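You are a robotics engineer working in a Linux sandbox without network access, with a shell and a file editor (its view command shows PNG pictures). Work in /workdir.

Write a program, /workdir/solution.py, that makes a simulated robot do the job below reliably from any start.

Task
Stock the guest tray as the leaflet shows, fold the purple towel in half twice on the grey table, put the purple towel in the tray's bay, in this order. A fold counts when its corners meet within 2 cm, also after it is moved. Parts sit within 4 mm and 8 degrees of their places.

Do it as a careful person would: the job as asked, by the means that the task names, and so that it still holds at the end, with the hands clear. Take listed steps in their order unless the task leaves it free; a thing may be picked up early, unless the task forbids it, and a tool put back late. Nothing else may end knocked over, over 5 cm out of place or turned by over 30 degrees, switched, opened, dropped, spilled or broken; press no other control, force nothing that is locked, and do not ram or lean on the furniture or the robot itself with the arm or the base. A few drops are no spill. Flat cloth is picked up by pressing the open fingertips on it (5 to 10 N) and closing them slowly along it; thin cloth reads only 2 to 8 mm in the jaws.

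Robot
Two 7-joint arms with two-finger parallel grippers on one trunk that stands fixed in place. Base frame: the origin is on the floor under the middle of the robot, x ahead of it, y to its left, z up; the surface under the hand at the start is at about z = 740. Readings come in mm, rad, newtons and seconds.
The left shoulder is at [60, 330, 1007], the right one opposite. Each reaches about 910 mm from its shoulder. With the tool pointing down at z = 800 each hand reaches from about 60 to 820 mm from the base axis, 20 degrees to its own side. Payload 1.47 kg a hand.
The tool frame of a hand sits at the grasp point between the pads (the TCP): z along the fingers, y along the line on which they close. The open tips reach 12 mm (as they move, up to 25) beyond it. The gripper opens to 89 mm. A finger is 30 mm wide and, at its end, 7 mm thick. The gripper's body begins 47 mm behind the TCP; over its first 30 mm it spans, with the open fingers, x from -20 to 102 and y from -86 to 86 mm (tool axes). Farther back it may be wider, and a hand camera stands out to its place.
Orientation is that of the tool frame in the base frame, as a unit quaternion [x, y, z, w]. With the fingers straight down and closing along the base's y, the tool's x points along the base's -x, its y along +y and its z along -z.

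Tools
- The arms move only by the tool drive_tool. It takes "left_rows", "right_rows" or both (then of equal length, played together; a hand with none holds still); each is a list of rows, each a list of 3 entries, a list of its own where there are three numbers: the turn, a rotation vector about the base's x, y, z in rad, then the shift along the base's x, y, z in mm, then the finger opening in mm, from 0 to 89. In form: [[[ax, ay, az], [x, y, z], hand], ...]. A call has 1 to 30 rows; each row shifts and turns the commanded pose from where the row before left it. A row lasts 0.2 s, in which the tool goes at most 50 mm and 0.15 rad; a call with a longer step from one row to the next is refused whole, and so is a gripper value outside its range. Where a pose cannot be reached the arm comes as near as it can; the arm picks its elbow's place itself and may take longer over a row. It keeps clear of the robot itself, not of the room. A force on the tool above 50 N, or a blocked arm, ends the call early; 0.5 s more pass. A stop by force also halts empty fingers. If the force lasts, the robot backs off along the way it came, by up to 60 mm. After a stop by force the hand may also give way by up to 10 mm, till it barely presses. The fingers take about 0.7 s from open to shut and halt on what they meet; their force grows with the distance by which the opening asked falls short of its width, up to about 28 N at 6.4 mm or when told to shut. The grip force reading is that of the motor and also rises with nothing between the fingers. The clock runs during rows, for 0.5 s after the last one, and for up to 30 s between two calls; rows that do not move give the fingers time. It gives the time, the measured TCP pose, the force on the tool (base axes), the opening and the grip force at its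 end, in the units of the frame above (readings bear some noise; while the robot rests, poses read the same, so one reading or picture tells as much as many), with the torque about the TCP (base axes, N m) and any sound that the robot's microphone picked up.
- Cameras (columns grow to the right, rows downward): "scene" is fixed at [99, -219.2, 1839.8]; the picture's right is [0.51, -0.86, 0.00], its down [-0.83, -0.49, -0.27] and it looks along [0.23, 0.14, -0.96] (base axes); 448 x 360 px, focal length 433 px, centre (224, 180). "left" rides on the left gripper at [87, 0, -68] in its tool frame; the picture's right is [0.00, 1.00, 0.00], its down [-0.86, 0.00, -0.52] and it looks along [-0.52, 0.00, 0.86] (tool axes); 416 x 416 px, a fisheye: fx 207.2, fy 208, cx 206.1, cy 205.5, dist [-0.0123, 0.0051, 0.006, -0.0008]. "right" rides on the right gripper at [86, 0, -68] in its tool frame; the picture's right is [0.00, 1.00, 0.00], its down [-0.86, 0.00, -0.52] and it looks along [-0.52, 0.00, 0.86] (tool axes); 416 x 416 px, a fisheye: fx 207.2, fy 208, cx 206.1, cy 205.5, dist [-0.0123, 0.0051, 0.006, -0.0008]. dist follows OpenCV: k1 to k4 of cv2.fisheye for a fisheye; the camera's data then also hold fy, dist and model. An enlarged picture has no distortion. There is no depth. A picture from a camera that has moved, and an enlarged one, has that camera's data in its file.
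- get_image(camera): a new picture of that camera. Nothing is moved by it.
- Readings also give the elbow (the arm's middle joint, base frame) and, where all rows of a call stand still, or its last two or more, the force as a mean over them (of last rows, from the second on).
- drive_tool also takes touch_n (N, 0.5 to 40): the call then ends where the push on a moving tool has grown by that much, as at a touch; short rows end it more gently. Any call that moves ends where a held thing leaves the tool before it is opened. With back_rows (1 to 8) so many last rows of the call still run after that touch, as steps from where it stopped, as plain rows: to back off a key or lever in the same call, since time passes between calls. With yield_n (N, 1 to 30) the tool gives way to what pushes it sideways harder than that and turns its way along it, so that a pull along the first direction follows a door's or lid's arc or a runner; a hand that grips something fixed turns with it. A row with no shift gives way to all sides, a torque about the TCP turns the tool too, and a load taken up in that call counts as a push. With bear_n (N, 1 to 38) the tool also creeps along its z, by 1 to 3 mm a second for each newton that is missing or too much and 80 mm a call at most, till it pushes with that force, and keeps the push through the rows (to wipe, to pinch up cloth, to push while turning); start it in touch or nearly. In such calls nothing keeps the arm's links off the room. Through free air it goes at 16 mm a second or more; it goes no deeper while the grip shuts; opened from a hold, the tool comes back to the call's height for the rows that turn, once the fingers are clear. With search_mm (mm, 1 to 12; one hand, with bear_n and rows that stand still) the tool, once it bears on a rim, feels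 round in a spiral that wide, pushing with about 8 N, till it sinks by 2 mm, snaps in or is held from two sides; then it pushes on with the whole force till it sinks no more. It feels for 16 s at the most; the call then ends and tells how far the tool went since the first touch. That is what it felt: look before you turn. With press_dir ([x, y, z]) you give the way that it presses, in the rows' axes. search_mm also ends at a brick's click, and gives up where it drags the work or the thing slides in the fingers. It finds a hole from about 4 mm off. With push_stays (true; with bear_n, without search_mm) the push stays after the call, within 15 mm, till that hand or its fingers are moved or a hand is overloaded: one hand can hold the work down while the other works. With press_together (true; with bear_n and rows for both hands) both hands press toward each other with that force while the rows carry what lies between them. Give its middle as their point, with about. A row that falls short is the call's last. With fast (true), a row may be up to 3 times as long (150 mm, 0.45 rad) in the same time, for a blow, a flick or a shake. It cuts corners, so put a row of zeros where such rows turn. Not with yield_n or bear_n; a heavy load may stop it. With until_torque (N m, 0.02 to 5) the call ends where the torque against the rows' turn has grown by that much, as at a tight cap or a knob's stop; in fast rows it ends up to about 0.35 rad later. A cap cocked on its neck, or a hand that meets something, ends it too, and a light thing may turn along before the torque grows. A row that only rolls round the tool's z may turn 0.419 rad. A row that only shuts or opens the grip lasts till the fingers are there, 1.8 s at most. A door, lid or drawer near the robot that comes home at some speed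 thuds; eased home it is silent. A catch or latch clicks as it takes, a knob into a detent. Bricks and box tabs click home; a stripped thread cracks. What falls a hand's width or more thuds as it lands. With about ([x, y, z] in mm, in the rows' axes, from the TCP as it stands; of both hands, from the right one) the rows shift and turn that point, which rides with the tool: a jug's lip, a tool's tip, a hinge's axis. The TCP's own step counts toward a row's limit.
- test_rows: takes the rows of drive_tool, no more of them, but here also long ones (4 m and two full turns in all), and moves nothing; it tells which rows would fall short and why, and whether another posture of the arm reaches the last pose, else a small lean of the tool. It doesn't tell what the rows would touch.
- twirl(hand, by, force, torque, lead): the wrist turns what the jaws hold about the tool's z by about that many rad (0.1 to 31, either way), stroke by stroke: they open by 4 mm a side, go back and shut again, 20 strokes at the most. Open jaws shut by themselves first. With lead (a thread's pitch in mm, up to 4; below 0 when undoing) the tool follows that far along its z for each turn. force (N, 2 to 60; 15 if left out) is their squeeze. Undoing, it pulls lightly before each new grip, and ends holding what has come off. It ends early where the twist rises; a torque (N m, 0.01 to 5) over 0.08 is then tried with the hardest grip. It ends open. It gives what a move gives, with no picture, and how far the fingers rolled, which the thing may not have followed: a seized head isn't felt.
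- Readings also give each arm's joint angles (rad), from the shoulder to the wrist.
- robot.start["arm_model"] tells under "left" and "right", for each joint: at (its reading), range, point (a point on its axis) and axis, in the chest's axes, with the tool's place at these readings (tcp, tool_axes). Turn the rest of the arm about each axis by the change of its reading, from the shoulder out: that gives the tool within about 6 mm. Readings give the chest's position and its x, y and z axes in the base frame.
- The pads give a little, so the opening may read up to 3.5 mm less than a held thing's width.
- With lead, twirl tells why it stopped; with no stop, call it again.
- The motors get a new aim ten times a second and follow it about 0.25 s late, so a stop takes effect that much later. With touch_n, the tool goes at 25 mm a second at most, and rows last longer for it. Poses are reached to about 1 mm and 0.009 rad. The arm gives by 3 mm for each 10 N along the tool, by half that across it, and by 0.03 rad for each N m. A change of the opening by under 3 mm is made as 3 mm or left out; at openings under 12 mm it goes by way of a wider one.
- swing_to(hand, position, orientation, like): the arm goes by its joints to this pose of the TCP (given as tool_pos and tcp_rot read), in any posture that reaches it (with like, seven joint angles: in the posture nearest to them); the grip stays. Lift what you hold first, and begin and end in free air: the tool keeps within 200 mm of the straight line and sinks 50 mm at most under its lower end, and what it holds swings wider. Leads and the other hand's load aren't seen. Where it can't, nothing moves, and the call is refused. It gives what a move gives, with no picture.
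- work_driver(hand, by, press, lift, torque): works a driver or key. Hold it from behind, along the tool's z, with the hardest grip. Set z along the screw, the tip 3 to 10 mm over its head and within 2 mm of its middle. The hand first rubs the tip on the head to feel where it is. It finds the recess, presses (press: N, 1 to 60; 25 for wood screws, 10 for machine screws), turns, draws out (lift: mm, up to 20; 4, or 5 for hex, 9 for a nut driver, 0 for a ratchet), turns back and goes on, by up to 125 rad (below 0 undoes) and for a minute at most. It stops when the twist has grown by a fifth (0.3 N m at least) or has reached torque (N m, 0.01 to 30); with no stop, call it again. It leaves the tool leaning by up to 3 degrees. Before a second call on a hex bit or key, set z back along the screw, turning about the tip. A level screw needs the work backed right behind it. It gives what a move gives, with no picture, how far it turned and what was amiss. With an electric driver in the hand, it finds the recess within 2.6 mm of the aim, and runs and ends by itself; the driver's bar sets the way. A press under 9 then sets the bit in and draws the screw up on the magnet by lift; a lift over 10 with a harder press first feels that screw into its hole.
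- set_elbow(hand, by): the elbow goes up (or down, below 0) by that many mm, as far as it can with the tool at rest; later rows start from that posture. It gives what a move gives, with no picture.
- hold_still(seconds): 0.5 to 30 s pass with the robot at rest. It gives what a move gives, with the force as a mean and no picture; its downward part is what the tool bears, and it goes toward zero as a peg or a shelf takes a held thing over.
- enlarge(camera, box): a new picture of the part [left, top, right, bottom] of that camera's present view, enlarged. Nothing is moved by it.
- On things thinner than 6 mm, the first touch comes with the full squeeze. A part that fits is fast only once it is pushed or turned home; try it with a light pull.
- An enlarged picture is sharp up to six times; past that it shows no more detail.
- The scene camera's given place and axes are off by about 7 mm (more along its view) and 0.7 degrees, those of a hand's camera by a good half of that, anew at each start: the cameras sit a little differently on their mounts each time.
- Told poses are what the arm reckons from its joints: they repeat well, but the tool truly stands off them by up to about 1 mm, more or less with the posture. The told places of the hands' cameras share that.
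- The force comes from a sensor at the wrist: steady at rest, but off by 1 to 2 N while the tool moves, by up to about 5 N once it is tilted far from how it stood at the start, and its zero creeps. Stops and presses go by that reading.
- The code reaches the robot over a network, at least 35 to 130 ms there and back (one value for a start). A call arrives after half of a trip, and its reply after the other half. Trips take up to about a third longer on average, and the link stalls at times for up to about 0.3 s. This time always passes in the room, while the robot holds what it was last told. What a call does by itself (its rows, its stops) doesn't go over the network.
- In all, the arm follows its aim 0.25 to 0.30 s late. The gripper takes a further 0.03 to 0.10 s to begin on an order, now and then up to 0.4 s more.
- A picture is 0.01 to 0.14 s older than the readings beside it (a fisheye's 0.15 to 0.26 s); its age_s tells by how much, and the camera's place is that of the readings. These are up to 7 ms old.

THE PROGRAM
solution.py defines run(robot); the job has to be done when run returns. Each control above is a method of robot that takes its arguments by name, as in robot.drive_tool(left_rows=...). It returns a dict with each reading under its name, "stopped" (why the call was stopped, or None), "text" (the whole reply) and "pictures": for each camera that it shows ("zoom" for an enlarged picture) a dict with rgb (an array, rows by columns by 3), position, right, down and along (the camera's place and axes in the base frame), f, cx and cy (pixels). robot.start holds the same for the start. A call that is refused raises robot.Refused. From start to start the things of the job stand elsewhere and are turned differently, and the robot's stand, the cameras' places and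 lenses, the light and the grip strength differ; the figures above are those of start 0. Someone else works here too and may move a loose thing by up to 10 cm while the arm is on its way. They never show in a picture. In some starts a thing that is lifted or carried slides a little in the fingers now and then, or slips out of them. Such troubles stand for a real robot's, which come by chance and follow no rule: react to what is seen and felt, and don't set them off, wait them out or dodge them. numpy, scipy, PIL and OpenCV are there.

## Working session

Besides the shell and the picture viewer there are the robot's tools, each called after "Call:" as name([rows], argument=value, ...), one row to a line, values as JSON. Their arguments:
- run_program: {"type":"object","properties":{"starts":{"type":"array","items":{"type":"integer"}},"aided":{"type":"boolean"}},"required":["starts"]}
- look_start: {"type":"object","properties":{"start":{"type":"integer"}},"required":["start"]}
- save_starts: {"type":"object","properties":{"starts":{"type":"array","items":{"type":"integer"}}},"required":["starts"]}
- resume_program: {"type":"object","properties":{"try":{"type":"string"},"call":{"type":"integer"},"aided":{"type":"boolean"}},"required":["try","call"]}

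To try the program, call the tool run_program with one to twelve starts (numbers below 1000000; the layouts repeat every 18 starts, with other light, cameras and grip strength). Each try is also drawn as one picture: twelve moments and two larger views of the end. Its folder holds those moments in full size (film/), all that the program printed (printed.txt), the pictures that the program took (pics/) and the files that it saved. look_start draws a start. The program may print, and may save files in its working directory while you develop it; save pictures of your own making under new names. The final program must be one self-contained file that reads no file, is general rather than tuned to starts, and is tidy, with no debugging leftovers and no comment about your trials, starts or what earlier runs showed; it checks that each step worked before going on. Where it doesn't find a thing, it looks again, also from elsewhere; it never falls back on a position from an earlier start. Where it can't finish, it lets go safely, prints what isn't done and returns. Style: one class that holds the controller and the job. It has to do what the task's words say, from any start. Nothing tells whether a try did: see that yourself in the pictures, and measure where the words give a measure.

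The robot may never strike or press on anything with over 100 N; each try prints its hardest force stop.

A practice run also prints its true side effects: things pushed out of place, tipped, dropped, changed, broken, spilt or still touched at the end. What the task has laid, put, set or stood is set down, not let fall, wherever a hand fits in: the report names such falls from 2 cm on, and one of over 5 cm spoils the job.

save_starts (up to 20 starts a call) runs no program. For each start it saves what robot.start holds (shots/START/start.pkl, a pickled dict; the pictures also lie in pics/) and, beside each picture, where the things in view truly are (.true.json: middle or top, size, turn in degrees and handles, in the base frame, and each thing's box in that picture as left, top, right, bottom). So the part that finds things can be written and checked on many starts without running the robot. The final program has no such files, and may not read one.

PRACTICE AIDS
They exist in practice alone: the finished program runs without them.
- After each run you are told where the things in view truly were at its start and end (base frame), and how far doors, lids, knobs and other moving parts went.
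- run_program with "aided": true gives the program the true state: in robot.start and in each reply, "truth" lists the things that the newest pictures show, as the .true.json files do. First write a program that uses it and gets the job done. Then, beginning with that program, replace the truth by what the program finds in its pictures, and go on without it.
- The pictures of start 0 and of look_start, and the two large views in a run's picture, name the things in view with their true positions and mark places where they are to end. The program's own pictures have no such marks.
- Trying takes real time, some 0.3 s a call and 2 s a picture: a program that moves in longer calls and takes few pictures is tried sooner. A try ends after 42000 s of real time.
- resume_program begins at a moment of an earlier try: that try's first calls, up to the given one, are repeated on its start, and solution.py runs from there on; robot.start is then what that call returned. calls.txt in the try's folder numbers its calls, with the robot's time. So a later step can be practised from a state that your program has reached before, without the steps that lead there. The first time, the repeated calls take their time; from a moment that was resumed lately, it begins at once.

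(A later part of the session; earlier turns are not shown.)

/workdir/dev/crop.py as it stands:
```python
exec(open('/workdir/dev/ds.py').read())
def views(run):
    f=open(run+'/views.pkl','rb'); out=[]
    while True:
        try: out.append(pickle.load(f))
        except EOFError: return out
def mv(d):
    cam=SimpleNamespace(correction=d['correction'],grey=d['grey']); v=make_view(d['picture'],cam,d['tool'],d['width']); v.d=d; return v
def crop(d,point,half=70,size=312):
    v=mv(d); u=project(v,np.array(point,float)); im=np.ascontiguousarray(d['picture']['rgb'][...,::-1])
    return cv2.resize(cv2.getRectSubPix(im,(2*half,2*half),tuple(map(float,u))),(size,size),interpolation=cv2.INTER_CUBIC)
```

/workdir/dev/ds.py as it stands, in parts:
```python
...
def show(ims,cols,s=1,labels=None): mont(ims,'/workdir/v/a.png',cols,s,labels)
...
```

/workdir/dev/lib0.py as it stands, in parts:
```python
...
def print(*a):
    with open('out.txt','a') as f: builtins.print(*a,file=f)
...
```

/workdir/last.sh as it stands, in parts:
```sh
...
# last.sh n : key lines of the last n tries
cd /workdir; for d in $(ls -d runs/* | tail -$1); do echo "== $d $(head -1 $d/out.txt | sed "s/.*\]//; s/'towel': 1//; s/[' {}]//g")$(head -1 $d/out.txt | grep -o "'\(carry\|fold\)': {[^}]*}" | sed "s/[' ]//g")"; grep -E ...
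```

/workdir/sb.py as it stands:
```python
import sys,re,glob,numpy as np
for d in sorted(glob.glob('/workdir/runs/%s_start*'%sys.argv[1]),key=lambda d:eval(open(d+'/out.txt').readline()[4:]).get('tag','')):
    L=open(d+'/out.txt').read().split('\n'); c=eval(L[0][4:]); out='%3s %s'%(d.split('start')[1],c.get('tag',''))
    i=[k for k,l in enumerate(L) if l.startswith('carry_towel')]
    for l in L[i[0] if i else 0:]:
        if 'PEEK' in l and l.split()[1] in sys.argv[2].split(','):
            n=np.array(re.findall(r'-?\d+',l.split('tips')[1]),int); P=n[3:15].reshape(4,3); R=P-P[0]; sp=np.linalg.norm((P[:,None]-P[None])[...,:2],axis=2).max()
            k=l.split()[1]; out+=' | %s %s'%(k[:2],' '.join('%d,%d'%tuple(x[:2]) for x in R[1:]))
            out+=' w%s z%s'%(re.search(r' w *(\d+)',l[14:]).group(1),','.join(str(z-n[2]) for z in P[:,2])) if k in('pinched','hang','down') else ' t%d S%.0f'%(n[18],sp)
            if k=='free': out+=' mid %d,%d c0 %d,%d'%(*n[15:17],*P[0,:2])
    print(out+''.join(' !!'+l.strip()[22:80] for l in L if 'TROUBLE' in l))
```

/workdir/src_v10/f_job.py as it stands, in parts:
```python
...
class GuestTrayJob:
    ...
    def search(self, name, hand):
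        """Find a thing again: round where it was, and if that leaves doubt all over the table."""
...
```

```bash
cd /workdir && python3 sb.py 058 before,pinched,hang,free; for s in 0 1 2 3 8 10 11 12 13 14 17 35; do echo "== $s $(head -1 runs/058_start$s/out.txt | cut -c1-60)"; grep -E "HALF|FOLDED|BEAR|TROUBLE|stop:" runs/058_start$s/out.txt | sed 's/.*\(HALF.*\)/\1/' | cut -c1-150; done
```

```text
 14 drag1 bear10 | be 4,-4 7,24 3,10 t37 S28 !!r('the towel is not between the fingers')
  3 drag1 bear10 | be 5,-2 3,4 6,1 t34 S6 | pi -1,1 1,5 3,3 w11 z2,7,12,55 | ha -1,2 0,6 -1,4 w10 z1,6,12,55 | fr -7,1 -6,6 -9,0 t34 S9 mid -3,6 c0 -73,55
  0 drag1 bear8 | be 6,-2 9,11 9,-2 t33 S14 | pi 22,-25 32,-12 22,-18 w9 z-7,-4,1,52 | ha 110,70 120,82 111,76 w9 z-141,-5,1,51 | fr -7,146 -9,155 -14,137 t36 S155 mid 3,-11 c0 -75,-102
 11 drag1 bear8 | be 3,-4 7,21 4,10 t34 S25 !!r('the towel is not between the fingers')
 17 drag15 bear10 | be 8,2 5,14 4,3 t32 S15 | pi 4,7 8,14 7,10 w11 z1,7,13,53 | ha 3,8 8,16 2,8 w10 z0,7,13,53 | fr 2,4 0,13 -10,2 t36 S15 mid -6,-6 c0 -75,49
  8 drag15 bear10 | be -1,-7 3,18 -2,1 t34 S25 | pi -2,0 10,18 3,6 w10 z0,10,17,50 | ha -3,0 8,19 1,8 w9 z-1,10,17,50 | fr -7,3 -6,21 -14,7 t33 S22 mid -2,-4 c0 -70,44
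 12 drag15 bear8 | be 5,-3 7,21 4,8 t34 S24 !!r('the towel is not between the fingers')
  1 drag15 bear8 | be 2,-1 9,30 8,15 t33 S32 !!r('the towel is not between the fingers')
 10 drag40 bear10 | be 1,-8 7,-61 3,-82 t38 S82 !!r('stopped in row 8 (right hand): the held thing left the  !!r('the towel is not between the fingers')
 35 drag40 bear10 | be 2,-7 8,21 3,5 t34 S29 !!r('the towel is not between the fingers')
  2 drag40 bear8 | be 0,-6 5,20 1,5 t35 S26 !!r('the towel is not between the fingers')
 13 drag40 bear8 | be 2,-3 6,9 7,-6 t34 S15 | pi -1,1 5,13 -1,7 w11 z2,7,12,51 | ha -2,-1 6,13 -4,0 w10 z3,8,13,52 | fr -1,5 6,12 0,-3 t32 S16 mid -10,-4 c0 -85,50
== 0 CFG {'towel': 1, 'tag': 'drag1 bear8', 'fold': {'drag': 1}, 
HALF left [ 8. -4. 15.] right [-3. 17. 14.] top 20
FOLDED   0,  0, 3   4, -2, 9   8, 10,13   7, -1,27 top 33 SPREAD 14 at [237. 121.] 0deg
FOLDED   0,  0, 3   5, -1, 9   7, 11,13   8, -1,27 top 33 SPREAD 14 at [237. 121.] -0deg
    BEAR first 17.5 second 8.4 lean 0.11 [-2.2, -0.8, 7.3] 3.4
    BEAR first 12.3 second 9.7 lean 0.27 [-1.6, 0.7, 5.7] 28.1
== 1 CFG {'towel': 1, 'tag': 'drag15 bear8', 'fold': {'drag': 15}
HALF left [ 3. -5. 14.] right [-3. 13. 19.] top 24
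FOLDED   0,  0, 3   2,  0, 9   9, 30, 3  10, 20,24 top 33 SPREAD 32 at [290.  20.] -0deg
FOLDED   0,  0, 3   2, -1, 9   9, 30, 3   8, 15,26 top 34 SPREAD 33 at [290.  20.] -0deg
    BEAR first 17.7 second 8.9 lean 0.11 [-3.6, -0.9, 8.1] 4.3
    BEAR first 11.4 second 9.2 lean 0.27 [-1.7, 1.1, 7.9] 13.0
  !! TROUBLE RuntimeError('the towel is not between the fingers')
== 2 CFG {'towel': 1, 'tag': 'drag40 bear8', 'fold': {'drag': 40}
HALF left [ 2. -8. 14.] right [-2. 14. 13.] top 29
FOLDED   0,  0, 3   0, -6, 9   3, 19, 3   0,  7,26 top 38 SPREAD 27 at [240.  34.] 2deg
FOLDED   0,  0, 3   0, -6, 9   4, 19, 3   0,  3,27 top 40 SPREAD 27 at [240.  34.] 2deg
    BEAR first 14.8 second 5.7 lean 0.11 [-3.6, -2.1, 8.6] 3.3
    BEAR first 10.6 second 8.9 lean 0.23 [-1.7, -0.3, 7.5] 20.6
  !! TROUBLE RuntimeError('the towel is not between the fingers')
== 3 CFG {'towel': 1, 'tag': 'drag1 bear10', 'fold': {'drag': 1},
HALF left [ 7. -3. 15.] right [-2. 18. 15.] top 30
FOLDED   0,  0, 3   4, -2, 9   3,  3,14   7,  1,27 top 34 SPREAD 7 at [233. 117.] 2deg
FOLDED   0,  0, 3   4, -2, 9   3,  3,14   6,  0,27 top 34 SPREAD 6 at [233. 117.] 3deg
    BEAR first 11.1 second 1.2 lean 0.12 [-0.7, -3.4, 10.3] 3.9
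    BEAR first 10.9 second 9.2 lean 0.15 [-1.7, 1.2, 10.0] 28.1
== 8 CFG {'towel': 1, 'tag': 'drag15 bear10', 'fold': {'drag': 15
HALF left [ 2. -7. 15.] right [-0. 13. 11.] top 23
FOLDED   0,  0, 3   0, -6, 9   3, 16,13   0,  2,26 top 36 SPREAD 24 at [291. 116.] 2deg
FOLDED   0,  0, 3  -1, -5, 9   2, 17,12  -2,  2,26 top 35 SPREAD 24 at [292. 112.] 2deg
    BEAR first 12.6 second 2.5 lean 0.13 [-1.4, -1.0, 9.8] 1.9
    BEAR first 10.7 second 8.9 lean 0.17 [-1.6, 1.6, 10.0] 22.7
== 10 CFG {'towel': 1, 'tag': 'drag40 bear10', 'fold': {'drag': 40
HALF left [ 2. -9. 14.] right [-2. 16. 15.] top 29
      stop: stopped in row 8 (right hand): the held thing left the tool; the comma
  !! TROUBLE RuntimeError('stopped in row 8 (right hand): the held thing left the tool; the commanded pose is now the measured one')
FOLDED   0,  0, 3   0, -8,15   4,-61,16   0,-83,24 top 54 SPREAD 83 at [242.  91.] 2deg
    BEAR first 16.1 second 7.3 lean 0.11 [-3.2, 1.6, 8.0] 3.9
    BEAR first 11.7 second 10.5 lean 0.24 [-2.6, 0.5, 14.8] 20.8
  !! TROUBLE RuntimeError('the towel is not between the fingers')
== 11 CFG {'towel': 1, 'tag': 'drag1 bear8', 'fold': {'drag': 1}, 
HALF left [ 4. -5. 13.] right [ 2. 16. 18.] top 22
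FOLDED   0,  0, 3   1, -4, 9   7, 19, 7   3,  9,27 top 34 SPREAD 25 at [240.  78.] 1deg
FOLDED   0,  0, 3   1, -4, 9   7, 19, 7   3,  9,27 top 34 SPREAD 25 at [240.  78.] 1deg
    BEAR first 17.0 second 7.9 lean 0.11 [-3.2, -0.7, 7.4] 3.5
    BEAR first 12.0 second 10.1 lean 0.26 [-1.4, -0.1, 7.0] 18.0
  !! TROUBLE RuntimeError('the towel is not between the fingers')
== 12 CFG {'towel': 1, 'tag': 'drag15 bear8', 'fold': {'drag': 15}
HALF left [ 7. -5. 15.] right [ 0. 15. 14.] top 25
FOLDED   0,  0, 3   4, -2, 8   8, 21, 9   6, 11,25 top 34 SPREAD 24 at [241.  73.] 0deg
FOLDED   0,  0, 3   4, -3, 8   8, 20,10   5,  7,26 top 36 SPREAD 24 at [241.  74.] 0deg
    BEAR first 17.4 second 8.3 lean 0.11 [-2.7, -0.5, 7.3] 3.5
    BEAR first 12.2 second 10.0 lean 0.27 [-2.6, 0.5, 6.6] 14.9
  !! TROUBLE RuntimeError('the towel is not between the fingers')
== 13 CFG {'towel': 1, 'tag': 'drag40 bear8', 'fold': {'drag': 40}
HALF left [ 6. -4. 15.] right [-1. 16. 16.] top 22
FOLDED   0,  0, 3   2, -4, 9   6,  8,12   7,  0,27 top 34 SPREAD 13 at [235. 117.] 1deg
FOLDED   0,  0, 3   3, -3, 9   5,  8,12   8, -5,27 top 34 SPREAD 14 at [238.  86.] -1deg
    BEAR first 12.4 second 2.4 lean 0.13 [-0.2, -0.6, 6.3] 2.3
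    BEAR first 11.5 second 9.5 lean 0.17 [-2.1, 1.0, 7.4] 27.0
== 14 CFG {'towel': 1, 'tag': 'drag1 bear10', 'fold': {'drag': 1},
HALF left [ 7. -5. 16.] right [ 2. 15. 16.] top 21
FOLDED   0,  0, 3   4, -3, 9   8, 22, 8   3, 10,27 top 42 SPREAD 26 at [241.  97.] -0deg
FOLDED   0,  0, 3   4, -3, 9   8, 22, 8   3, 10,27 top 41 SPREAD 26 at [241.  97.] -0deg
    BEAR first 15.8 second 7.1 lean 0.11 [-3.5, 0.5, 9.1] 4.8
    BEAR first 11.8 second 9.9 lean 0.24 [-3.6, 1.1, 9.3] 17.4
  !! TROUBLE RuntimeError('the towel is not between the fingers')
== 17 CFG {'towel': 1, 'tag': 'drag15 bear10', 'fold': {'drag': 15
HALF left [ 8. -3. 14.] right [-3. 16. 11.] top 20
FOLDED   0,  0, 3   7,  1, 8   5, 17,11   4,  9,26 top 35 SPREAD 19 at [288.  35.] 2deg
FOLDED   0,  0, 3   8,  0, 9   5, 12,14   4,  1,27 top 35 SPREAD 14 at [287.  35.] 2deg
    BEAR first 11.3 second 1.0 lean 0.13 [-1.0, -2.3, 9.4] 3.9
    BEAR first 11.2 second 9.5 lean 0.15 [-2.1, 2.0, 9.8] 20.5
== 35 CFG {'towel': 1, 'tag': 'drag40 bear10', 'fold': {'drag': 40
HALF left [ 4. -8. 14.] right [ 1. 12. 16.] top 20
FOLDED   0,  0, 3   1, -6, 9   8, 20, 6   3,  5,27 top 36 SPREAD 28 at [291.  39.] 1deg
FOLDED   0,  0, 3   1, -6, 9   8, 20, 5   3,  4,28 top 36 SPREAD 28 at [291.  39.] 1deg
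    BEAR first 10.3 second 0.2 lean 0.13 [-0.5, -1.4, 8.7] 4.1
    BEAR first 9.4 second 8.2 lean 0.14 [-2.0, 0.8, 14.2] 19.8
  !! TROUBLE RuntimeError('the towel is not between the fingers')
```

```bash
cd /workdir && cat runs/058_start1/out.txt | cut -c1-190; ls runs | sed 's/_.*//' | sort | uniq -c | tail -22 | tr '\n' ' '
```

```text
CFG {'towel': 1, 'tag': 'drag15 bear8', 'fold': {'drag': 15}, 'carry': {'bear': 8}}
swing right [t0 c0 cpu1]
swing left [t4 c1 cpu1]
    pic0 walls [500. 516. 740.] yaw 0 r0.00 
    pic12 towel [ 493.7 -100.8  740. ] yaw -1 r0.97 size [350.  246.9] err [[3, -2], [1, 2], [4, 0], [6, 0]]
fold_towel  [t33 c23 cpu2]
 look_at_towel  [t33 c23 cpu2]
    pic14 towel [ 492.3 -100.3  740. ] yaw -2 r0.97 size [349.2 246.9] err [[1, -1], [1, 2], [3, 0], [4, -1]]
 arrange_towel  [t40 c27 cpu3]
 look_at_towel  [t57 c32 cpu3]
    pic16 towel [ 460.7 -101.1  740. ] yaw -0 r0.98 size [347.3 246.5] err [[0, -2], [0, 2], [3, 2], [-2, 0]]
 arrange_towel  [t68 c36 cpu4]
 fold_near  [t68 c36 cpu4]
  pinch 45 0 1 [t68 c36 cpu4]
    stretch 80
    hold [(4.7, 21.6, 768), (4.7, 21.9, 769)]
    hold [(4.7, 21.7, 782), (4.7, 21.8, 782)]
  release 47 7 [t86 c44 cpu4]
 look_at_towel  [t91 c46 cpu4]
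    pic20 towel [ 361.2 -100.5  740. ] yaw -1 r0.95 size [143.6 248. ] c0 err [2.3 0.4] HALF left [ 3. -5. 14.] right [-3. 13. 19.] top 24
 fold_left  [t96 c50 cpu4]
  pinch 60 2 [t100 c51 cpu4]
    stretch 6
    hold [(16.4, 5.4, 770)]
    hold [(14.0, 0.7, 808)]
  release 68 14 [t115 c57 cpu5]
FOLDED   0,  0, 3   2,  0, 9   9, 30, 3  10, 20,24 top 33 SPREAD 32 at [290.  20.] -0deg
 look_at_towel  [t128 c62 cpu5]
    pic24 towel [378.4 -23.3 740. ] yaw -1 r0.91 size [172.6 142.3] c0 err [ 5.9 27.9]   0,  0, 3   2, -1, 9   9, 30, 3   8, 15,26 top 34 SPREAD 33 at [290.  20.] -0deg
carry_towel  [t136 c66 cpu5]
FOLDED   0,  0, 3   2, -1, 9   9, 30, 3   8, 15,26 top 34 SPREAD 33 at [290.  20.] -0deg
 look_at_towel  [t148 c70 cpu5]
    pic27 towel [430.8 -24.2 740. ] yaw -2 r0.91 size [172.9 141.1] c0 err [ 5.6 29.7]   0,  0, 3   2,  0, 9   9, 30, 3   8, 15,26 top 33 SPREAD 32 at [343.  19.] -1deg
    PEEK before  w88.9 tips    5-104 170 |  -89  41   3 | -87  40   9 | -80  71   3 | -81  56  26 | mid [-3. -4. 12.] top 33
   scoop side -1
    stretch 0
    BEAR first 17.7 second 8.9 lean 0.11 [-3.6, -0.9, 8.1] 4.3
    BEAR first 11.4 second 9.2 lean 0.27 [-1.7, 1.1, 7.9] 13.0
    hold [(8.1, 13.0, 774)]
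  !! TROUBLE RuntimeError('the towel is not between the fingers')
Traceback (most recent call last):
  File "solution.py", line 1805, in run
    elif CFG.get('towel'): job.quick()
                           ~~~~~~~~~^^
  File "solution.py", line 1733, in quick
    R={n:s.things.pop(n) for n in ROUND}; s.note(find_towel(views['left']+views['right'],6)); s.fold_towel(); s.things.update(R); s.carry_towel()
                                                                                                                                  ~~~~~~~~~~~~~^^
  File "solution.py", line 1783, in g
    try: return f(s,*a,**k)
                ~^^^^^^^^^^
  File "solution.py", line 1628, in carry_towel
    self.scoop(hand, place, direction, side)
    ~~~~~~~~~~^^^^^^^^^^^^^^^^^^^^^^^^^^^^^^
  File "solution.py", line 1713, in scoop
    try: super().scoop(h,place,u,side)
         ~~~~~~~~~~~~~^^^^^^^^^^^^^^^^
  File "solution.py", line 1513, in scoop
    self.check_hold([hand], 4)
    ~~~~~~~~~~~~~~~^^^^^^^^^^^
  File "solution.py", line 1700, in check_hold
    log('    hold',[(s.width(h),s.reading[h+'_grip_force'],round(s.pose(h)[2,3])) for h in hands]); super().check_hold(hands,n)
                                                                                                    ~~~~~~~~~~~~~~~~~~^^^^^^^^^
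  File "solution.py", line 1526, in check_hold
    raise RuntimeError("the towel is not between the fingers")
RuntimeError: the towel is not between the fingers

END t173 calls 81 pics 30 cpu 6 left bulges 409 463
      1 037       1 038       1 039      12 040      12 041       1 042       1 043       1 044       1 045      12 046       1 047       1 048       1 049       1 050       1 051       1 052      12 053      12 054      12 055      12 056       1 057      12 058 
```

```bash
cd /workdir && cat vw.sh dev/t29.py dev/xb.py; ls runs/058_start1 runs/058_start1/pics
```

```text
#!/bin/bash
# vw.sh RUN k,k,k : central crops of the wide views
cd /workdir; python3 - "$@" <<'P'
import sys
exec(open('/workdir/dev/crop.py').read())
D=views('runs/'+sys.argv[1])
show([np.ascontiguousarray(np.clip(D[int(k)]['picture']['rgb'][40:340,58:358,::-1]*1.3,0,255).astype('u1')) for k in sys.argv[2].split(',')],4,1)
P
exec(open('/workdir/dev/crop.py').read())
ims=[]
for a in sys.argv[1:]:
    r,ks=a.split(':'); D=views('runs/'+r)
    for k in ks.split(','):
        d=D[int(k)]; ims.append(np.clip(crop(d,outward(d['tool'],[0,0,20]),75,330)*1.5,0,255).astype('u1'))
show(ims,4,1)
def bpeek(s,tag):
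    h='right'; s.look(h); T=s.robot.truth['purple towel']; tr=s.things['tray'].pose@frame(BAY,turn(UP*np.pi/2)); c=inward(tr,T['own_corners'])[[0,3,2,1]]
    if c[0,1]*0+(c[:,0].mean()-inward(tr,T['centre'])[0])>0 and not hasattr(s,'flip'): s.flip=True
    s.flip=getattr(s,'flip',False)
    if s.flip: tr=tr@frame(rotation=turn(UP*np.pi)); c=inward(tr,T['own_corners'])[[0,3,2,1]]
    t=inward(tr,backed(s.pose(h),-fingertip(s.width(h)))[:3,3]); sp=np.linalg.norm((c[:,None]-c[None])[...,:2],axis=2).max()
    log('    PEEK %-7s w%4.1f F%5.1f tips %4d%4d%4d |'%(tag,s.width(h),s.reading[h+'_ft_force'][2],*t),' |'.join('%4d%4d%4d'%tuple(x.round()) for x in c),'| mid',inward(tr,T['centre']).round(),'top %d S%.0f'%(T['top_z']-747,sp))
Debug.bpeek=bpeek

def steps(s):
    if s.load is None or True:
        d=s.drive
        def lay(h,path):
            for i in range(0,len(path),s.every): d({h:path[i:i+s.every]},step=15); s.bpeek('lay')
            def dr(paths,*a,**k):
                r=d(paths,*a,**k); s.bpeek('rel'); return r
            s.drive=dr
        s.lay=lay
Debug.steps=steps
Debug.every=1
runs/058_start1:
calls.txt
film
film.png
notes.pkl
out.txt
pics
printed.txt
solution.py
views.pkl

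runs/058_start1/pics:
000_left.json
000_left.png
000_right.json
000_right.png
000_scene.json
000_scene.png
004_left.json
004_left.png
009_left.json
009_left.png
010_right.json
010_right.png
013_left.json
013_left.png
014_right.json
014_right.png
016_left.json
016_left.png
017_right.json
017_right.png
020_left.json
020_left.png
021_right.json
021_right.png
023_left.json
023_left.png
024_right.json
024_right.png
027_left.json
027_left.png
028_right.json
028_right.png
032_left.json
032_left.png
033_right.json
033_right.png
044_left.json
044_left.png
045_right.json
045_right.png
050_left.json
050_left.png
051_right.json
051_right.png
062_left.json
062_left.png
063_right.json
063_right.png
069_right.json
069_right.png
076_right.json
076_right.png
084_left.json
084_left.png
085_right.json
085_right.png
087_right.json
087_right.png
094_left.json
094_left.png
095_right.json
095_right.png
097_right.json
097_right.png
101_right.json
101_right.png
```

```bash
cd /workdir && cat > dev/ft.py <<'E'
import sys,re,glob,numpy as np
for r in sys.argv[1:]:
  for d in sorted(glob.glob('/workdir/runs/%s_start*'%r),key=lambda d:int(d.split('start')[1])):
    L=open(d+'/out.txt').read().split('\n'); 
    try: c=eval(L[0][4:])
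    except: continue
    H=[k for k,l in enumerate(L) if 'HALF' in l]
    if not H: continue
    i=H[-1]; l=L[i]
    half=l.split('HALF')[1]; n=[float(x) for x in re.findall(r'-?\d+\.?\d*',half)]
    size=re.search(r'size \[(.*?)\]',l).group(1).split(); err=re.search(r'c0 err \[(.*?)\]',l).group(1).split()
    pos=re.search(r'towel \[(.*?)\]',l).group(1).split()
    holds=[re.findall(r'\((.*?)\)',x)[0] for x in L[i:] if x.strip().startswith('hold')][:2]
    F=[x for x in L[i:] if 'SPREAD' in x]
    if not F: continue
    f=F[0]; m=re.search(r'0,  0, ?\d+ (.*) top (\d+) SPREAD (\d+)',f)
    print(r,'%3s'%d.split('start')[1],' '.join('%s%s'%(k[0]+k[1],v) for k,v in c.get('fold',{}).items()),'y%4.0f sz%s e%s L%3d R%3d t%d'%(float(pos[1]),size[1][:3],err[1],n[1],n[4],n[6]),'|'.join(h.replace(' ','') for h in holds),'>',m.group(1) if m else f[-70:],'S',m.group(3) if m else '')
E
python3 dev/ft.py 053 054 055 056 058
```

```text
053   0 ah-3 y   6 sz254 e10.7 L 12 R 13 t17 14.8,3.3,770|14.0,0.6,794 >   3, 11, 7   0,  8,14   5,  3,27 S 12
053   1 ah-3 y -96 sz252 e8.9 L 10 R 10 t20 16.1,5.5,770|13.5,0.1,794 >   0,  9, 8  -1, 12,14   5,  1,28 S 12
053   2 ah-3 y -79 sz250 e11.5 L 11 R 13 t20 13.6,3.1,770|12.8,0.5,794 >   0, 10, 8  -3, 11,13   3,  1,27 S 12
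053   3 ah-3 y   4 sz252 e10.6 L 11 R 12 t18 14.7,2.7,770|14.1,0.3,793 >   6, 10, 7   0,  8,14   7,  3,28 S 13
053   8 ah-3 y  -6 sz252 e4.2 L  8 R  9 t19 15.7,6.2,770|13.2,0.6,793 >   0,  7, 9  -4,  5,14   0, -2,28 S 11
053  10 ah-3 y -28 sz253 e9. L  7 R 11 t21 14.8,5.1,771|12.9,1.2,794 >   0,  6, 9  -5, 11,16   1,  0,28 S 14
053  11 ah-3 y -33 sz250 e13.6 L 10 R 12 t20 15.1,3.6,770|14.1,0.1,793 >   1, 10, 7   0, 12,13   9,  5,27 S 13
053  12 ah-3 y -43 sz252 e10.9 L 11 R 14 t18 14.8,3.2,770|14.0,0.2,794 >   3, 11, 7   5, 11,13  10,  6,27 S 13
053  13 ah-3 y   2 sz253 e13. L 12 R 15 t18 14.5,3.5,770|13.5,0.6,794 >   6, 12, 7   2,  9,15   9,  6,28 S 14
053  14 ah-3 y -19 sz251 e11.5 L 11 R 13 t17 12.8,2.9,770|12.0,1.0,794 >   4, 12, 7   0, 14,12   4,  6,26 S 14
053  17 ah-3 y -79 sz250 e8. L  6 R  8 t18 16.0,5.0,770|13.7,0.3,794 >   2,  6, 8   2, 10,17   6,  0,27 S 12
053  35 ah-3 y -80 sz251 e8.8 L  8 R 10 t18 16.4,4.5,769|14.0,0.6,794 >   2,  7, 8   0, 10,13   4,  0,27 S 12
054   0 ah-3 sh14 mo8 y   8 sz257 e15.6 L 16 R 16 t21 14.4,3.3,770|13.2,0.7,794 >   3, 15, 6   0, 15,12  13, 14,27 S 20
054   1 ah-3 sh14 mo8 y -94 sz258 e13. L 14 R 14 t21 16.1,4.7,769|13.5,0.0,809 >   0, 13, 6   3, 25, 8  11, 23,25 S 26
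054   2 ah-3 sh14 mo8 y -77 sz252 e14.5 L 14 R 15 t21 13.6,3.5,770|12.4,1.0,794 >   0, 13, 7  -3, 16,12   3, 10,27 S 16
054   3 ah-3 sh14 mo8 y   7 sz256 e16.5 L 15 R 18 t21 8.0,16.2,770|7.7,14.9,793 >   8, 16, 5   0, 19, 9  10, 17,26 S 21
054   8 ah-3 sh14 mo8 y  -3 sz255 e8.7 L 12 R 12 t21 15.1,3.0,771|14.0,0.8,794 >  -2, 10, 8  -7,  9,13   7,  6,30 S 16
054  10 ah-3 sh14 mo8 y -26 sz251 e11.4 L 11 R 10 t17 15.2,3.1,771|14.0,0.7,792 >   0, 11, 7  -2, 19,12   2, 11,26 S 20
054  11 ah-3 sh14 mo8 y -33 sz249 e13.4 L 10 R 12 t21 14.7,3.4,769|13.7,0.1,794 >   0, 10, 8  -2, 14,14   9, 10,27 S 15
054  12 ah-3 sh14 mo8 y -39 sz254 e16.6 L 16 R 17 t21 12.9,2.6,770|12.3,1.4,794 >   4, 17, 6   0, 18,11  11, 17,27 S 21
054  13 ah-3 sh14 mo8 y   6 sz256 e17.2 L 17 R 20 t21 15.5,3.8,770|14.5,0.5,793 >   6, 16, 5   3, 15,12  14, 16,27 S 22
054  14 ah-3 sh14 mo8 y -19 sz252 e11. L 10 R 11 t20 14.8,2.7,770|13.6,0.8,794 >   4, 10, 8   0, 14,14   8,  6,28 S 14
054  17 ah-3 sh14 mo8 y -77 sz251 e12.4 L 10 R  8 t21 16.0,5.8,770|13.7,0.5,794 >   0,  9, 8  -2, 13,14   5,  5,27 S 14
054  35 ah-3 sh14 mo8 y -78 sz256 e13. L 14 R 17 t21 15.7,4.4,769|13.7,0.4,794 >   3, 13, 7  -1, 12,12   8,  7,27 S 14
055   0 ah-3 sh9 mo6 na0 y   4 sz252 e8.5 L 10 R 13 t18 14.8,5.9,770|13.2,0.8,794 >   2, 10, 7   5, 13,12  10,  4,27 S 14
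055   1 ah-3 sh9 mo9 na7 y -99 sz249 e0.5 L  1 R 12 t18 16.1,5.2,770|13.5,0.1,794 >  -1,  0, 9  -3,  5,14  -1, -7,27 S 13
055   2 ah-3 sh9 mo9 na7 y -83 sz246 e3.2 L  1 R 15 t20 15.2,5.9,770|14.0,4.0,794 >   1,  0, 9   3, 11,13   1,  0,27 S 12
055   3 ah-3 sh9 mo6 na0 y   2 sz251 e7.5 L  8 R  9 t17 12.5,2.6,770|12.0,1.0,794 >   3,  7, 7   2, 10,13   5, -2,27 S 14
055   8 ah-3 sh9 mo6 na0 y  -5 sz251 e1.9 L  6 R  8 t15 15.7,5.3,771|12.7,2.4,793 >   0,  6, 9  -3, 11,17  -3, -4,27 S 16
055  10 ah-3 sh9 mo6 na0 y -29 sz252 e6.8 L  6 R  7 t15 15.6,5.4,771|13.3,1.9,794 >   0,  5, 9  -2, 15,15  -3,  0,27 S 15
055  11 ah-3 sh9 mo9 na7 y -36 sz247 e6.5 L  3 R 12 t19 15.1,4.4,770|13.7,0.6,794 >   2,  2, 8   3,  9,14   2, -4,27 S 14
055  12 ah-3 sh9 mo9 na7 y -45 sz247 e7.6 L  7 R 16 t18 14.8,6.6,770|11.2,2.3,793 >   3,  6, 6   4, 12,11   8,  3,27 S 13
055  13 ah-3 sh9 mo9 na14 y   1 sz244 e2.7 L  0 R 20 t25 15.8,5.1,770|14.5,0.1,794 >   4,  0, 9   1, -1,14   6, -2,28 S 7
055  14 ah-3 sh9 mo9 na14 y -23 sz248 e1.9 L  0 R 20 t20 12.8,4.0,770|12.0,1.6,793 >   4,  0, 9   3,  5,14   1, -3,26 S 9
055  17 ah-3 sh9 mo9 na14 y -84 sz250 e2.5 L  1 R 22 t21 16.0,4.5,770|14.0,1.2,793 >   6,  1, 9  -1, -1,14   0, -5,27 S 10
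055  35 ah-3 sh9 mo9 na14 y -83 sz248 e-0.5 L -3 R 20 t30 16.0,5.4,769|13.7,0.9,793 >   2, -2, 9  -1, -6,14   1, -9,27 S 9
056   1  y -99 sz248 e0.7 L  2 R 15 t19 16.1,5.5,770|14.0,0.4,794 >   0,  3, 9   4, 10,14   7, -2,27 S 13
056   5  y  -7 sz248 e-0.5 L  2 R 13 t19 15.2,2.7,770|14.0,0.6,793 >   3,  2, 8   7,  9,14   6, -4,27 S 14
056  10  y -33 sz246 e0.5 L  1 R  8 t17 9.4,20.6,770|9.0,21.2,794 >   0,  0, 8   2, 15,10  -3,  5,27 S 16
056  12  y -46 sz244 e-0.4 L  0 R 13 t19 15.1,6.6,770|14.0,3.6,794 >   3,  0, 8   7,  9,12   5, -2,27 S 12
056  13  y  10 sz244 e1.9 L  2 R 13 t18 15.8,5.2,770|13.5,0.7,794 >   4,  1, 8   9, 10,14   8, -2,27 S 14
056  16  y -36 sz248 e0.6 L  1 R 13 t18 15.5,6.0,770|13.7,1.3,794 >   2,  1, 9   7,  9,14   7, -4,27 S 14
058   0 dr1 y   1 sz246 e0.3 L -4 R 17 t20 14.8,3.3,770|14.0,1.0,794 >   4, -2, 9   8, 10,13   7, -1,27 S 14
058   1 dr15 y-100 sz248 e0.4 L -5 R 13 t24 16.4,5.4,770|14.0,0.7,808 >   2,  0, 9   9, 30, 3  10, 20,24 S 32
058   2 dr40 y -84 sz246 e2.5 L -8 R 14 t29 14.8,4.9,770|14.0,3.3,794 >   0, -6, 9   3, 19, 3   0,  7,26 S 27
058   3 dr1 y   0 sz246 e0.7 L -3 R 18 t30 14.7,3.0,770|13.6,0.9,794 >   4, -2, 9   3,  3,14   7,  1,27 S 7
058   8 dr15 y  -9 sz246 e-3.6 L -7 R 13 t23 14.3,3.2,771|14.0,2.4,794 >   0, -6, 9   3, 16,13   0,  2,26 S 24
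058  10 dr40 y -30 sz248 e-0.1 L -9 R 16 t29 15.6,5.2,771|5.1,20.8,775 >   0, -8,15   4,-61,16   0,-83,24 S 83
058  11 dr1 y -38 sz244 e2.5 L -5 R 16 t22 15.5,7.1,770|14.5,3.8,793 >   1, -4, 9   7, 19, 7   3,  9,27 S 25
058  12 dr15 y -45 sz245 e2. L -5 R 15 t25 15.1,7.9,770|14.0,4.6,794 >   4, -2, 8   8, 21, 9   6, 11,25 S 24
058  13 dr40 y   0 sz246 e1.5 L -4 R 16 t22 15.2,5.8,770|13.5,0.7,794 >   2, -4, 9   6,  8,12   7,  0,27 S 13
058  14 dr1 y -24 sz248 e0.6 L -5 R 15 t21 15.2,5.1,770|14.4,3.8,793 >   4, -3, 9   8, 22, 8   3, 10,27 S 26
058  17 dr15 y -82 sz248 e1.3 L -3 R 16 t20 16.5,6.1,770|13.7,0.2,794 >   7,  1, 8   5, 17,11   4,  9,26 S 19
058  35 dr40 y -82 sz248 e-0.5 L -8 R 12 t20 16.4,6.2,769|14.8,2.1,794 >   1, -6, 9   8, 20, 6   3,  5,27 S 28
```

```bash
cd /workdir && sed -n '/fold_left/,/carry_towel/p' runs/058_start10/out.txt | cut -c1-200; echo; sed -n '/^ *fold_left/,$p' runs/056_start10/out.txt | cut -c1-200 | head -30; echo;  sed -n '/^ *fold_left/,$p' runs/056_start15/out.txt | cut -c1-200 | head -30; python3 - <<'E'
import pickle
exec(open('/workdir/dev/crop.py').read())
D=views('runs/058_start10'); print(len(D),[(d['n'],d['hand'],round(d['clock'])) for d in D[15:]])
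E
```

```text
 fold_left  [t91 c50 cpu5]
  pinch 60 2 [t94 c51 cpu5]
    stretch 0
    hold [(15.6, 5.2, 771)]
      stop: stopped in row 8 (right hand): the held thing left the tool; the comma
  !! TROUBLE RuntimeError('stopped in row 8 (right hand): the held thing left the tool; the commanded pose is now the measured one')
 let_go left [t108 c56 cpu5]
 let_go right [t109 c57 cpu5]
 look_at_towel  [t110 c58 cpu5]
    pic23 towel [318.6   9.3 740. ] yaw 0 r0.88 size [168. 160.] c0 err [1.5 1.5]   0,  0, 3   0, -8,15   4,-61,16   0,-83,24 top 54 SPREAD 83 at [242.  91.] 2deg
carry_towel  [t118 c62 cpu5]

 fold_left  [t474 c269 cpu84]
  pinch 60 2 [t478 c270 cpu84]
    stretch 0
    hold [(15.2, 4.3, 771)]
    PEEK pinched w15.2 tips    8 -78   5 |  -74 120   3 | -72 122  16 | -58-112  24 | -48-124   3 | mid [11.  3.  7.] top 36
    force 4.3
      stop: stopped in row 5 (right hand): the held thing left the tool; the comma
  !! TROUBLE RuntimeError('stopped in row 5 (right hand): the held thing left the tool; the commanded pose is now the measured one')
 let_go left [t491 c276 cpu84]
 let_go right [t491 c277 cpu84]
 look_at_towel  [t492 c278 cpu84]
  swing left [t498 c280 cpu84]
    pic78 towel [309.8 -33.  740. ] yaw 0 r0.98 size [142. 246.] c0 err [1.2 0.5] HALF left [ 2.  1. 13.] right [ 0.  8. 13.] top 17
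 fold_left  [t503 c284 cpu84]
  pinch 60 2 [t507 c285 cpu84]
    stretch 0
    grip 0 -> 9.4 21N [ 316.1 -112.6  770.5] F [-1.0, -0.4, 7.4]
    hold [(9.4, 20.6, 770)]
    PEEK pinched w 9.4 tips    6 -77   5 |  -72 123   3 | -70 124  16 | -62-105  41 | -50-119   3 | mid [10.  3.  8.] top 41
    force 20.6
    hold [(9.0, 21.2, 794)]
  release 68 14 [t522 c293 cpu85]
FOLDED   0,  0, 3   0,  0, 8   2, 15,10  -3,  5,27 top 35 SPREAD 16 at [238.  90.] 1deg
 look_at_towel  [t534 c298 cpu85]
    pic83 towel [319.6   3.3 740. ] yaw -4 r0.92 size [173.2 131.2] c0 err [-8.4  9.7]   0,  0, 3   0,  1, 9  -1,  9,13  -6, -3,27 top 31 SPREAD 14 at [243.  60.] -2deg
stow_towel  [t542 c302 cpu85]
 carry_towel  [t542 c302 cpu85]
FOLDED   0,  0, 3   0,  1, 9  -1,  9,13  -6, -3,27 top 31 SPREAD 14 at [243.  60.] -2deg
  look_at_towel  [t554 c306 cpu85]
    pic86 towel [381.4   0.2 740. ] yaw -5 r0.93 size [174.9 130.7] c0 err [-7.7 10.3]   0,  0, 3   0,  1, 9  -1,  9,13  -6, -4,27 top 32 SPREAD 15 at [305.  59.] -4deg

 fold_left  [t454 c247 cpu74]
  pinch 60 2 [t458 c248 cpu74]
    stretch 4
    hold [(13.9, 3.4, 774)]
    PEEK pinched w13.9 tips    5 -78   9 |  -73 123   3 | -68 122  15 | -59-114  14 | -60-123   3 | mid [10.  2.  6.] top 20
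    force 3.4
    hold [(12.9, 0.1, 794)]
  release 68 14 [t472 c255 cpu74]
FOLDED HALF left [ 3. -1.  6.] right [ 13. 252.  -3.] top 36
 look_at_towel  [t484 c260 cpu74]
  swing left [t489 c262 cpu74]
    pic75 towel [308.1  35.  740. ] yaw 12 r0.59 size [178.  239.8] c0 err [ 4.1 -1.4] HALF left [ 3. -1.  6.] right [ 13. 253.   3.] top 36
 fold_left  [t495 c266 cpu74]
  pinch 60 2 [t499 c267 cpu74]
    stretch 89
    grip 0 -> 0.7 0N [316.7 -55.7 774.2] F [-1.6, 1.0, 0.7]
    hold [(0.7, 0.1, 774)]
  !! TROUBLE RuntimeError('the towel is not between the fingers')
 let_go left [t515 c272 cpu74]
 let_go right [t516 c273 cpu74]
 look_at_towel  [t518 c274 cpu74]
    pic78 towel [304.9  34.  740. ] yaw 11 r0.59 size [176.2 239.5] c0 err [ 4.  -1.2] HALF left [ 3. -1.  6.] right [ 13. 253.   2.] top 36
 fold_left  [t526 c278 cpu75]
  pinch 60 2 [t530 c279 cpu75]
    stretch 75
    grip 0 -> 0.7 0N [317.5 -55.3 774.6] F [-0.3, -0.3, 0.9]
    hold [(0.7, 0.5, 775)]
  !! TROUBLE RuntimeError('the towel is not between the fingers')
 let_go left [t547 c284 cpu75]
 let_go right [t548 c285 cpu75]
29 [(15, 'left', 64), (16, 'right', 64), (17, 'left', 72), (18, 'right', 72), (19, 'left', 91), (20, 'right', 91), (21, 'right', 100), (22, 'left', 118), (23, 'right', 118), (24, 'right', 122), (25, 'left', 136), (26, 'right', 136), (27, 'right', 140), (28, 'right', 147)]
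```

```bash
cd /workdir && grep -E "tray|HALF" runs/056_start15/out.txt | tail -8 | cut -c1-200; sed -n '/^ *fold_towel/,/fold_left/p' runs/056_start15/out.txt | cut -c1-200 | head -30; sed -n 246,258p runs/056_start15/calls.txt | cut -c1-200; cat dev/crop.py
```

```text
    pic62 tray [ 408.2 -240.2  740. ] yaw -105 r0.70 err [ 0.2 -0.2] tilt 0/0 yaw 0.0
    pic70 towel [306.6  49.3 740. ] yaw 1 r0.95 size [143.9 244.8] c0 err [ 5.8 -1.9] HALF left [ 5. -1. 12.] right [-1. 13. 12.] top 26
FOLDED HALF left [ 3. -1.  6.] right [ 13. 252.  -3.] top 36
    pic75 towel [308.1  35.  740. ] yaw 12 r0.59 size [178.  239.8] c0 err [ 4.1 -1.4] HALF left [ 3. -1.  6.] right [ 13. 253.   3.] top 36
    pic78 towel [304.9  34.  740. ] yaw 11 r0.59 size [176.2 239.5] c0 err [ 4.  -1.2] HALF left [ 3. -1.  6.] right [ 13. 253.   2.] top 36
    pic81 towel [304.6  33.6 740. ] yaw 11 r0.56 size [176.2 239. ] c0 err [ 3.  -1.2] HALF left [ 3. -1.  6.] right [ 13. 254.   1.] top 36
    pic84 towel [304.8  32.9 740. ] yaw 11 r0.55 size [177.6 239.8] c0 err [ 3.3 -0.9] HALF left [ 3. -1.  6.] right [ 12. 254.   0.] top 35
    pic87 towel [304.9  31.9 740. ] yaw 11 r0.56 size [175.7 240.5] c0 err [ 5.3 -0. ] HALF left [ 4. -1.  6.] right [ 13. 253.   1.] top 35
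fold_towel  [t387 c220 cpu72]
 look_at_towel  [t387 c220 cpu72]
    pic64 towel [449.   18.3 740. ] yaw 0 r0.92 size [349.7 243.9] err [[4, -1], [-9, 18], [8, 0], [5, -2]]
 arrange_towel  [t400 c224 cpu72]
 look_at_towel  [t416 c229 cpu73]
    pic66 towel [405.   46.6 740. ] yaw -0 r0.96 size [346.7 246.4] err [[3, -2], [-2, 4], [3, 2], [0, 0]]
 arrange_towel  [t426 c233 cpu73]
 fold_near  [t426 c233 cpu73]
  pinch 45 0 1 [t426 c233 cpu73]
    stretch 64
    hold [(4.4, 27.6, 768), (4.4, 27.3, 769)]
    hold [(4.4, 28.3, 781), (4.4, 28.0, 781)]
  release 47 7 [t444 c241 cpu73]
 look_at_towel  [t449 c243 cpu73]
    pic70 towel [306.6  49.3 740. ] yaw 1 r0.95 size [143.9 244.8] c0 err [ 5.8 -1.9] HALF left [ 5. -1. 12.] right [-1. 13. 12.] top 26
 fold_left  [t454 c247 cpu74]
246 454.2 s get_image
247 454.3 s get_image
248 457.9 s drive_tool
249 462.7 s drive_tool
250 464.1 s drive_tool
251 464.1 s get_image
252 469.0 s drive_tool
253 469.0 s get_image
254 471.3 s drive_tool
255 472.3 s drive_tool
256 474.9 s drive_tool
257 476.9 s drive_tool
258 476.9 s get_image
exec(open('/workdir/dev/ds.py').read())
def views(run):
    f=open(run+'/views.pkl','rb'); out=[]
    while True:
        try: out.append(pickle.load(f))
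        except EOFError: return out
def mv(d):
    cam=SimpleNamespace(correction=d['correction'],grey=d['grey']); v=make_view(d['picture'],cam,d['tool'],d['width']); v.d=d; return v
def crop(d,point,half=70,size=312):
    v=mv(d); u=project(v,np.array(point,float)); im=np.ascontiguousarray(d['picture']['rgb'][...,::-1])
    return cv2.resize(cv2.getRectSubPix(im,(2*half,2*half),tuple(map(float,u))),(size,size),interpolation=cv2.INTER_CUBIC)
```

```bash
cd /workdir && python3 - <<'E'
exec(open('/workdir/dev/crop.py').read())
D=views('runs/056_start15'); E=views('runs/058_start10')
ims=[np.ascontiguousarray(np.clip(d['picture']['rgb'][40:340,58:358,::-1]*1.3,0,255).astype('u1')) for d in (D[70],D[71],D[72],D[73],D[74],D[75],E[22],E[23])]
print([(d['hand'],round(d['clock'])) for d in D[69:77]])
show(ims,4,1)
E
```

```text
[('left', 454), ('right', 454), ('right', 464), ('right', 469), ('right', 477), ('left', 495), ('right', 495), ('right', 505)]
```

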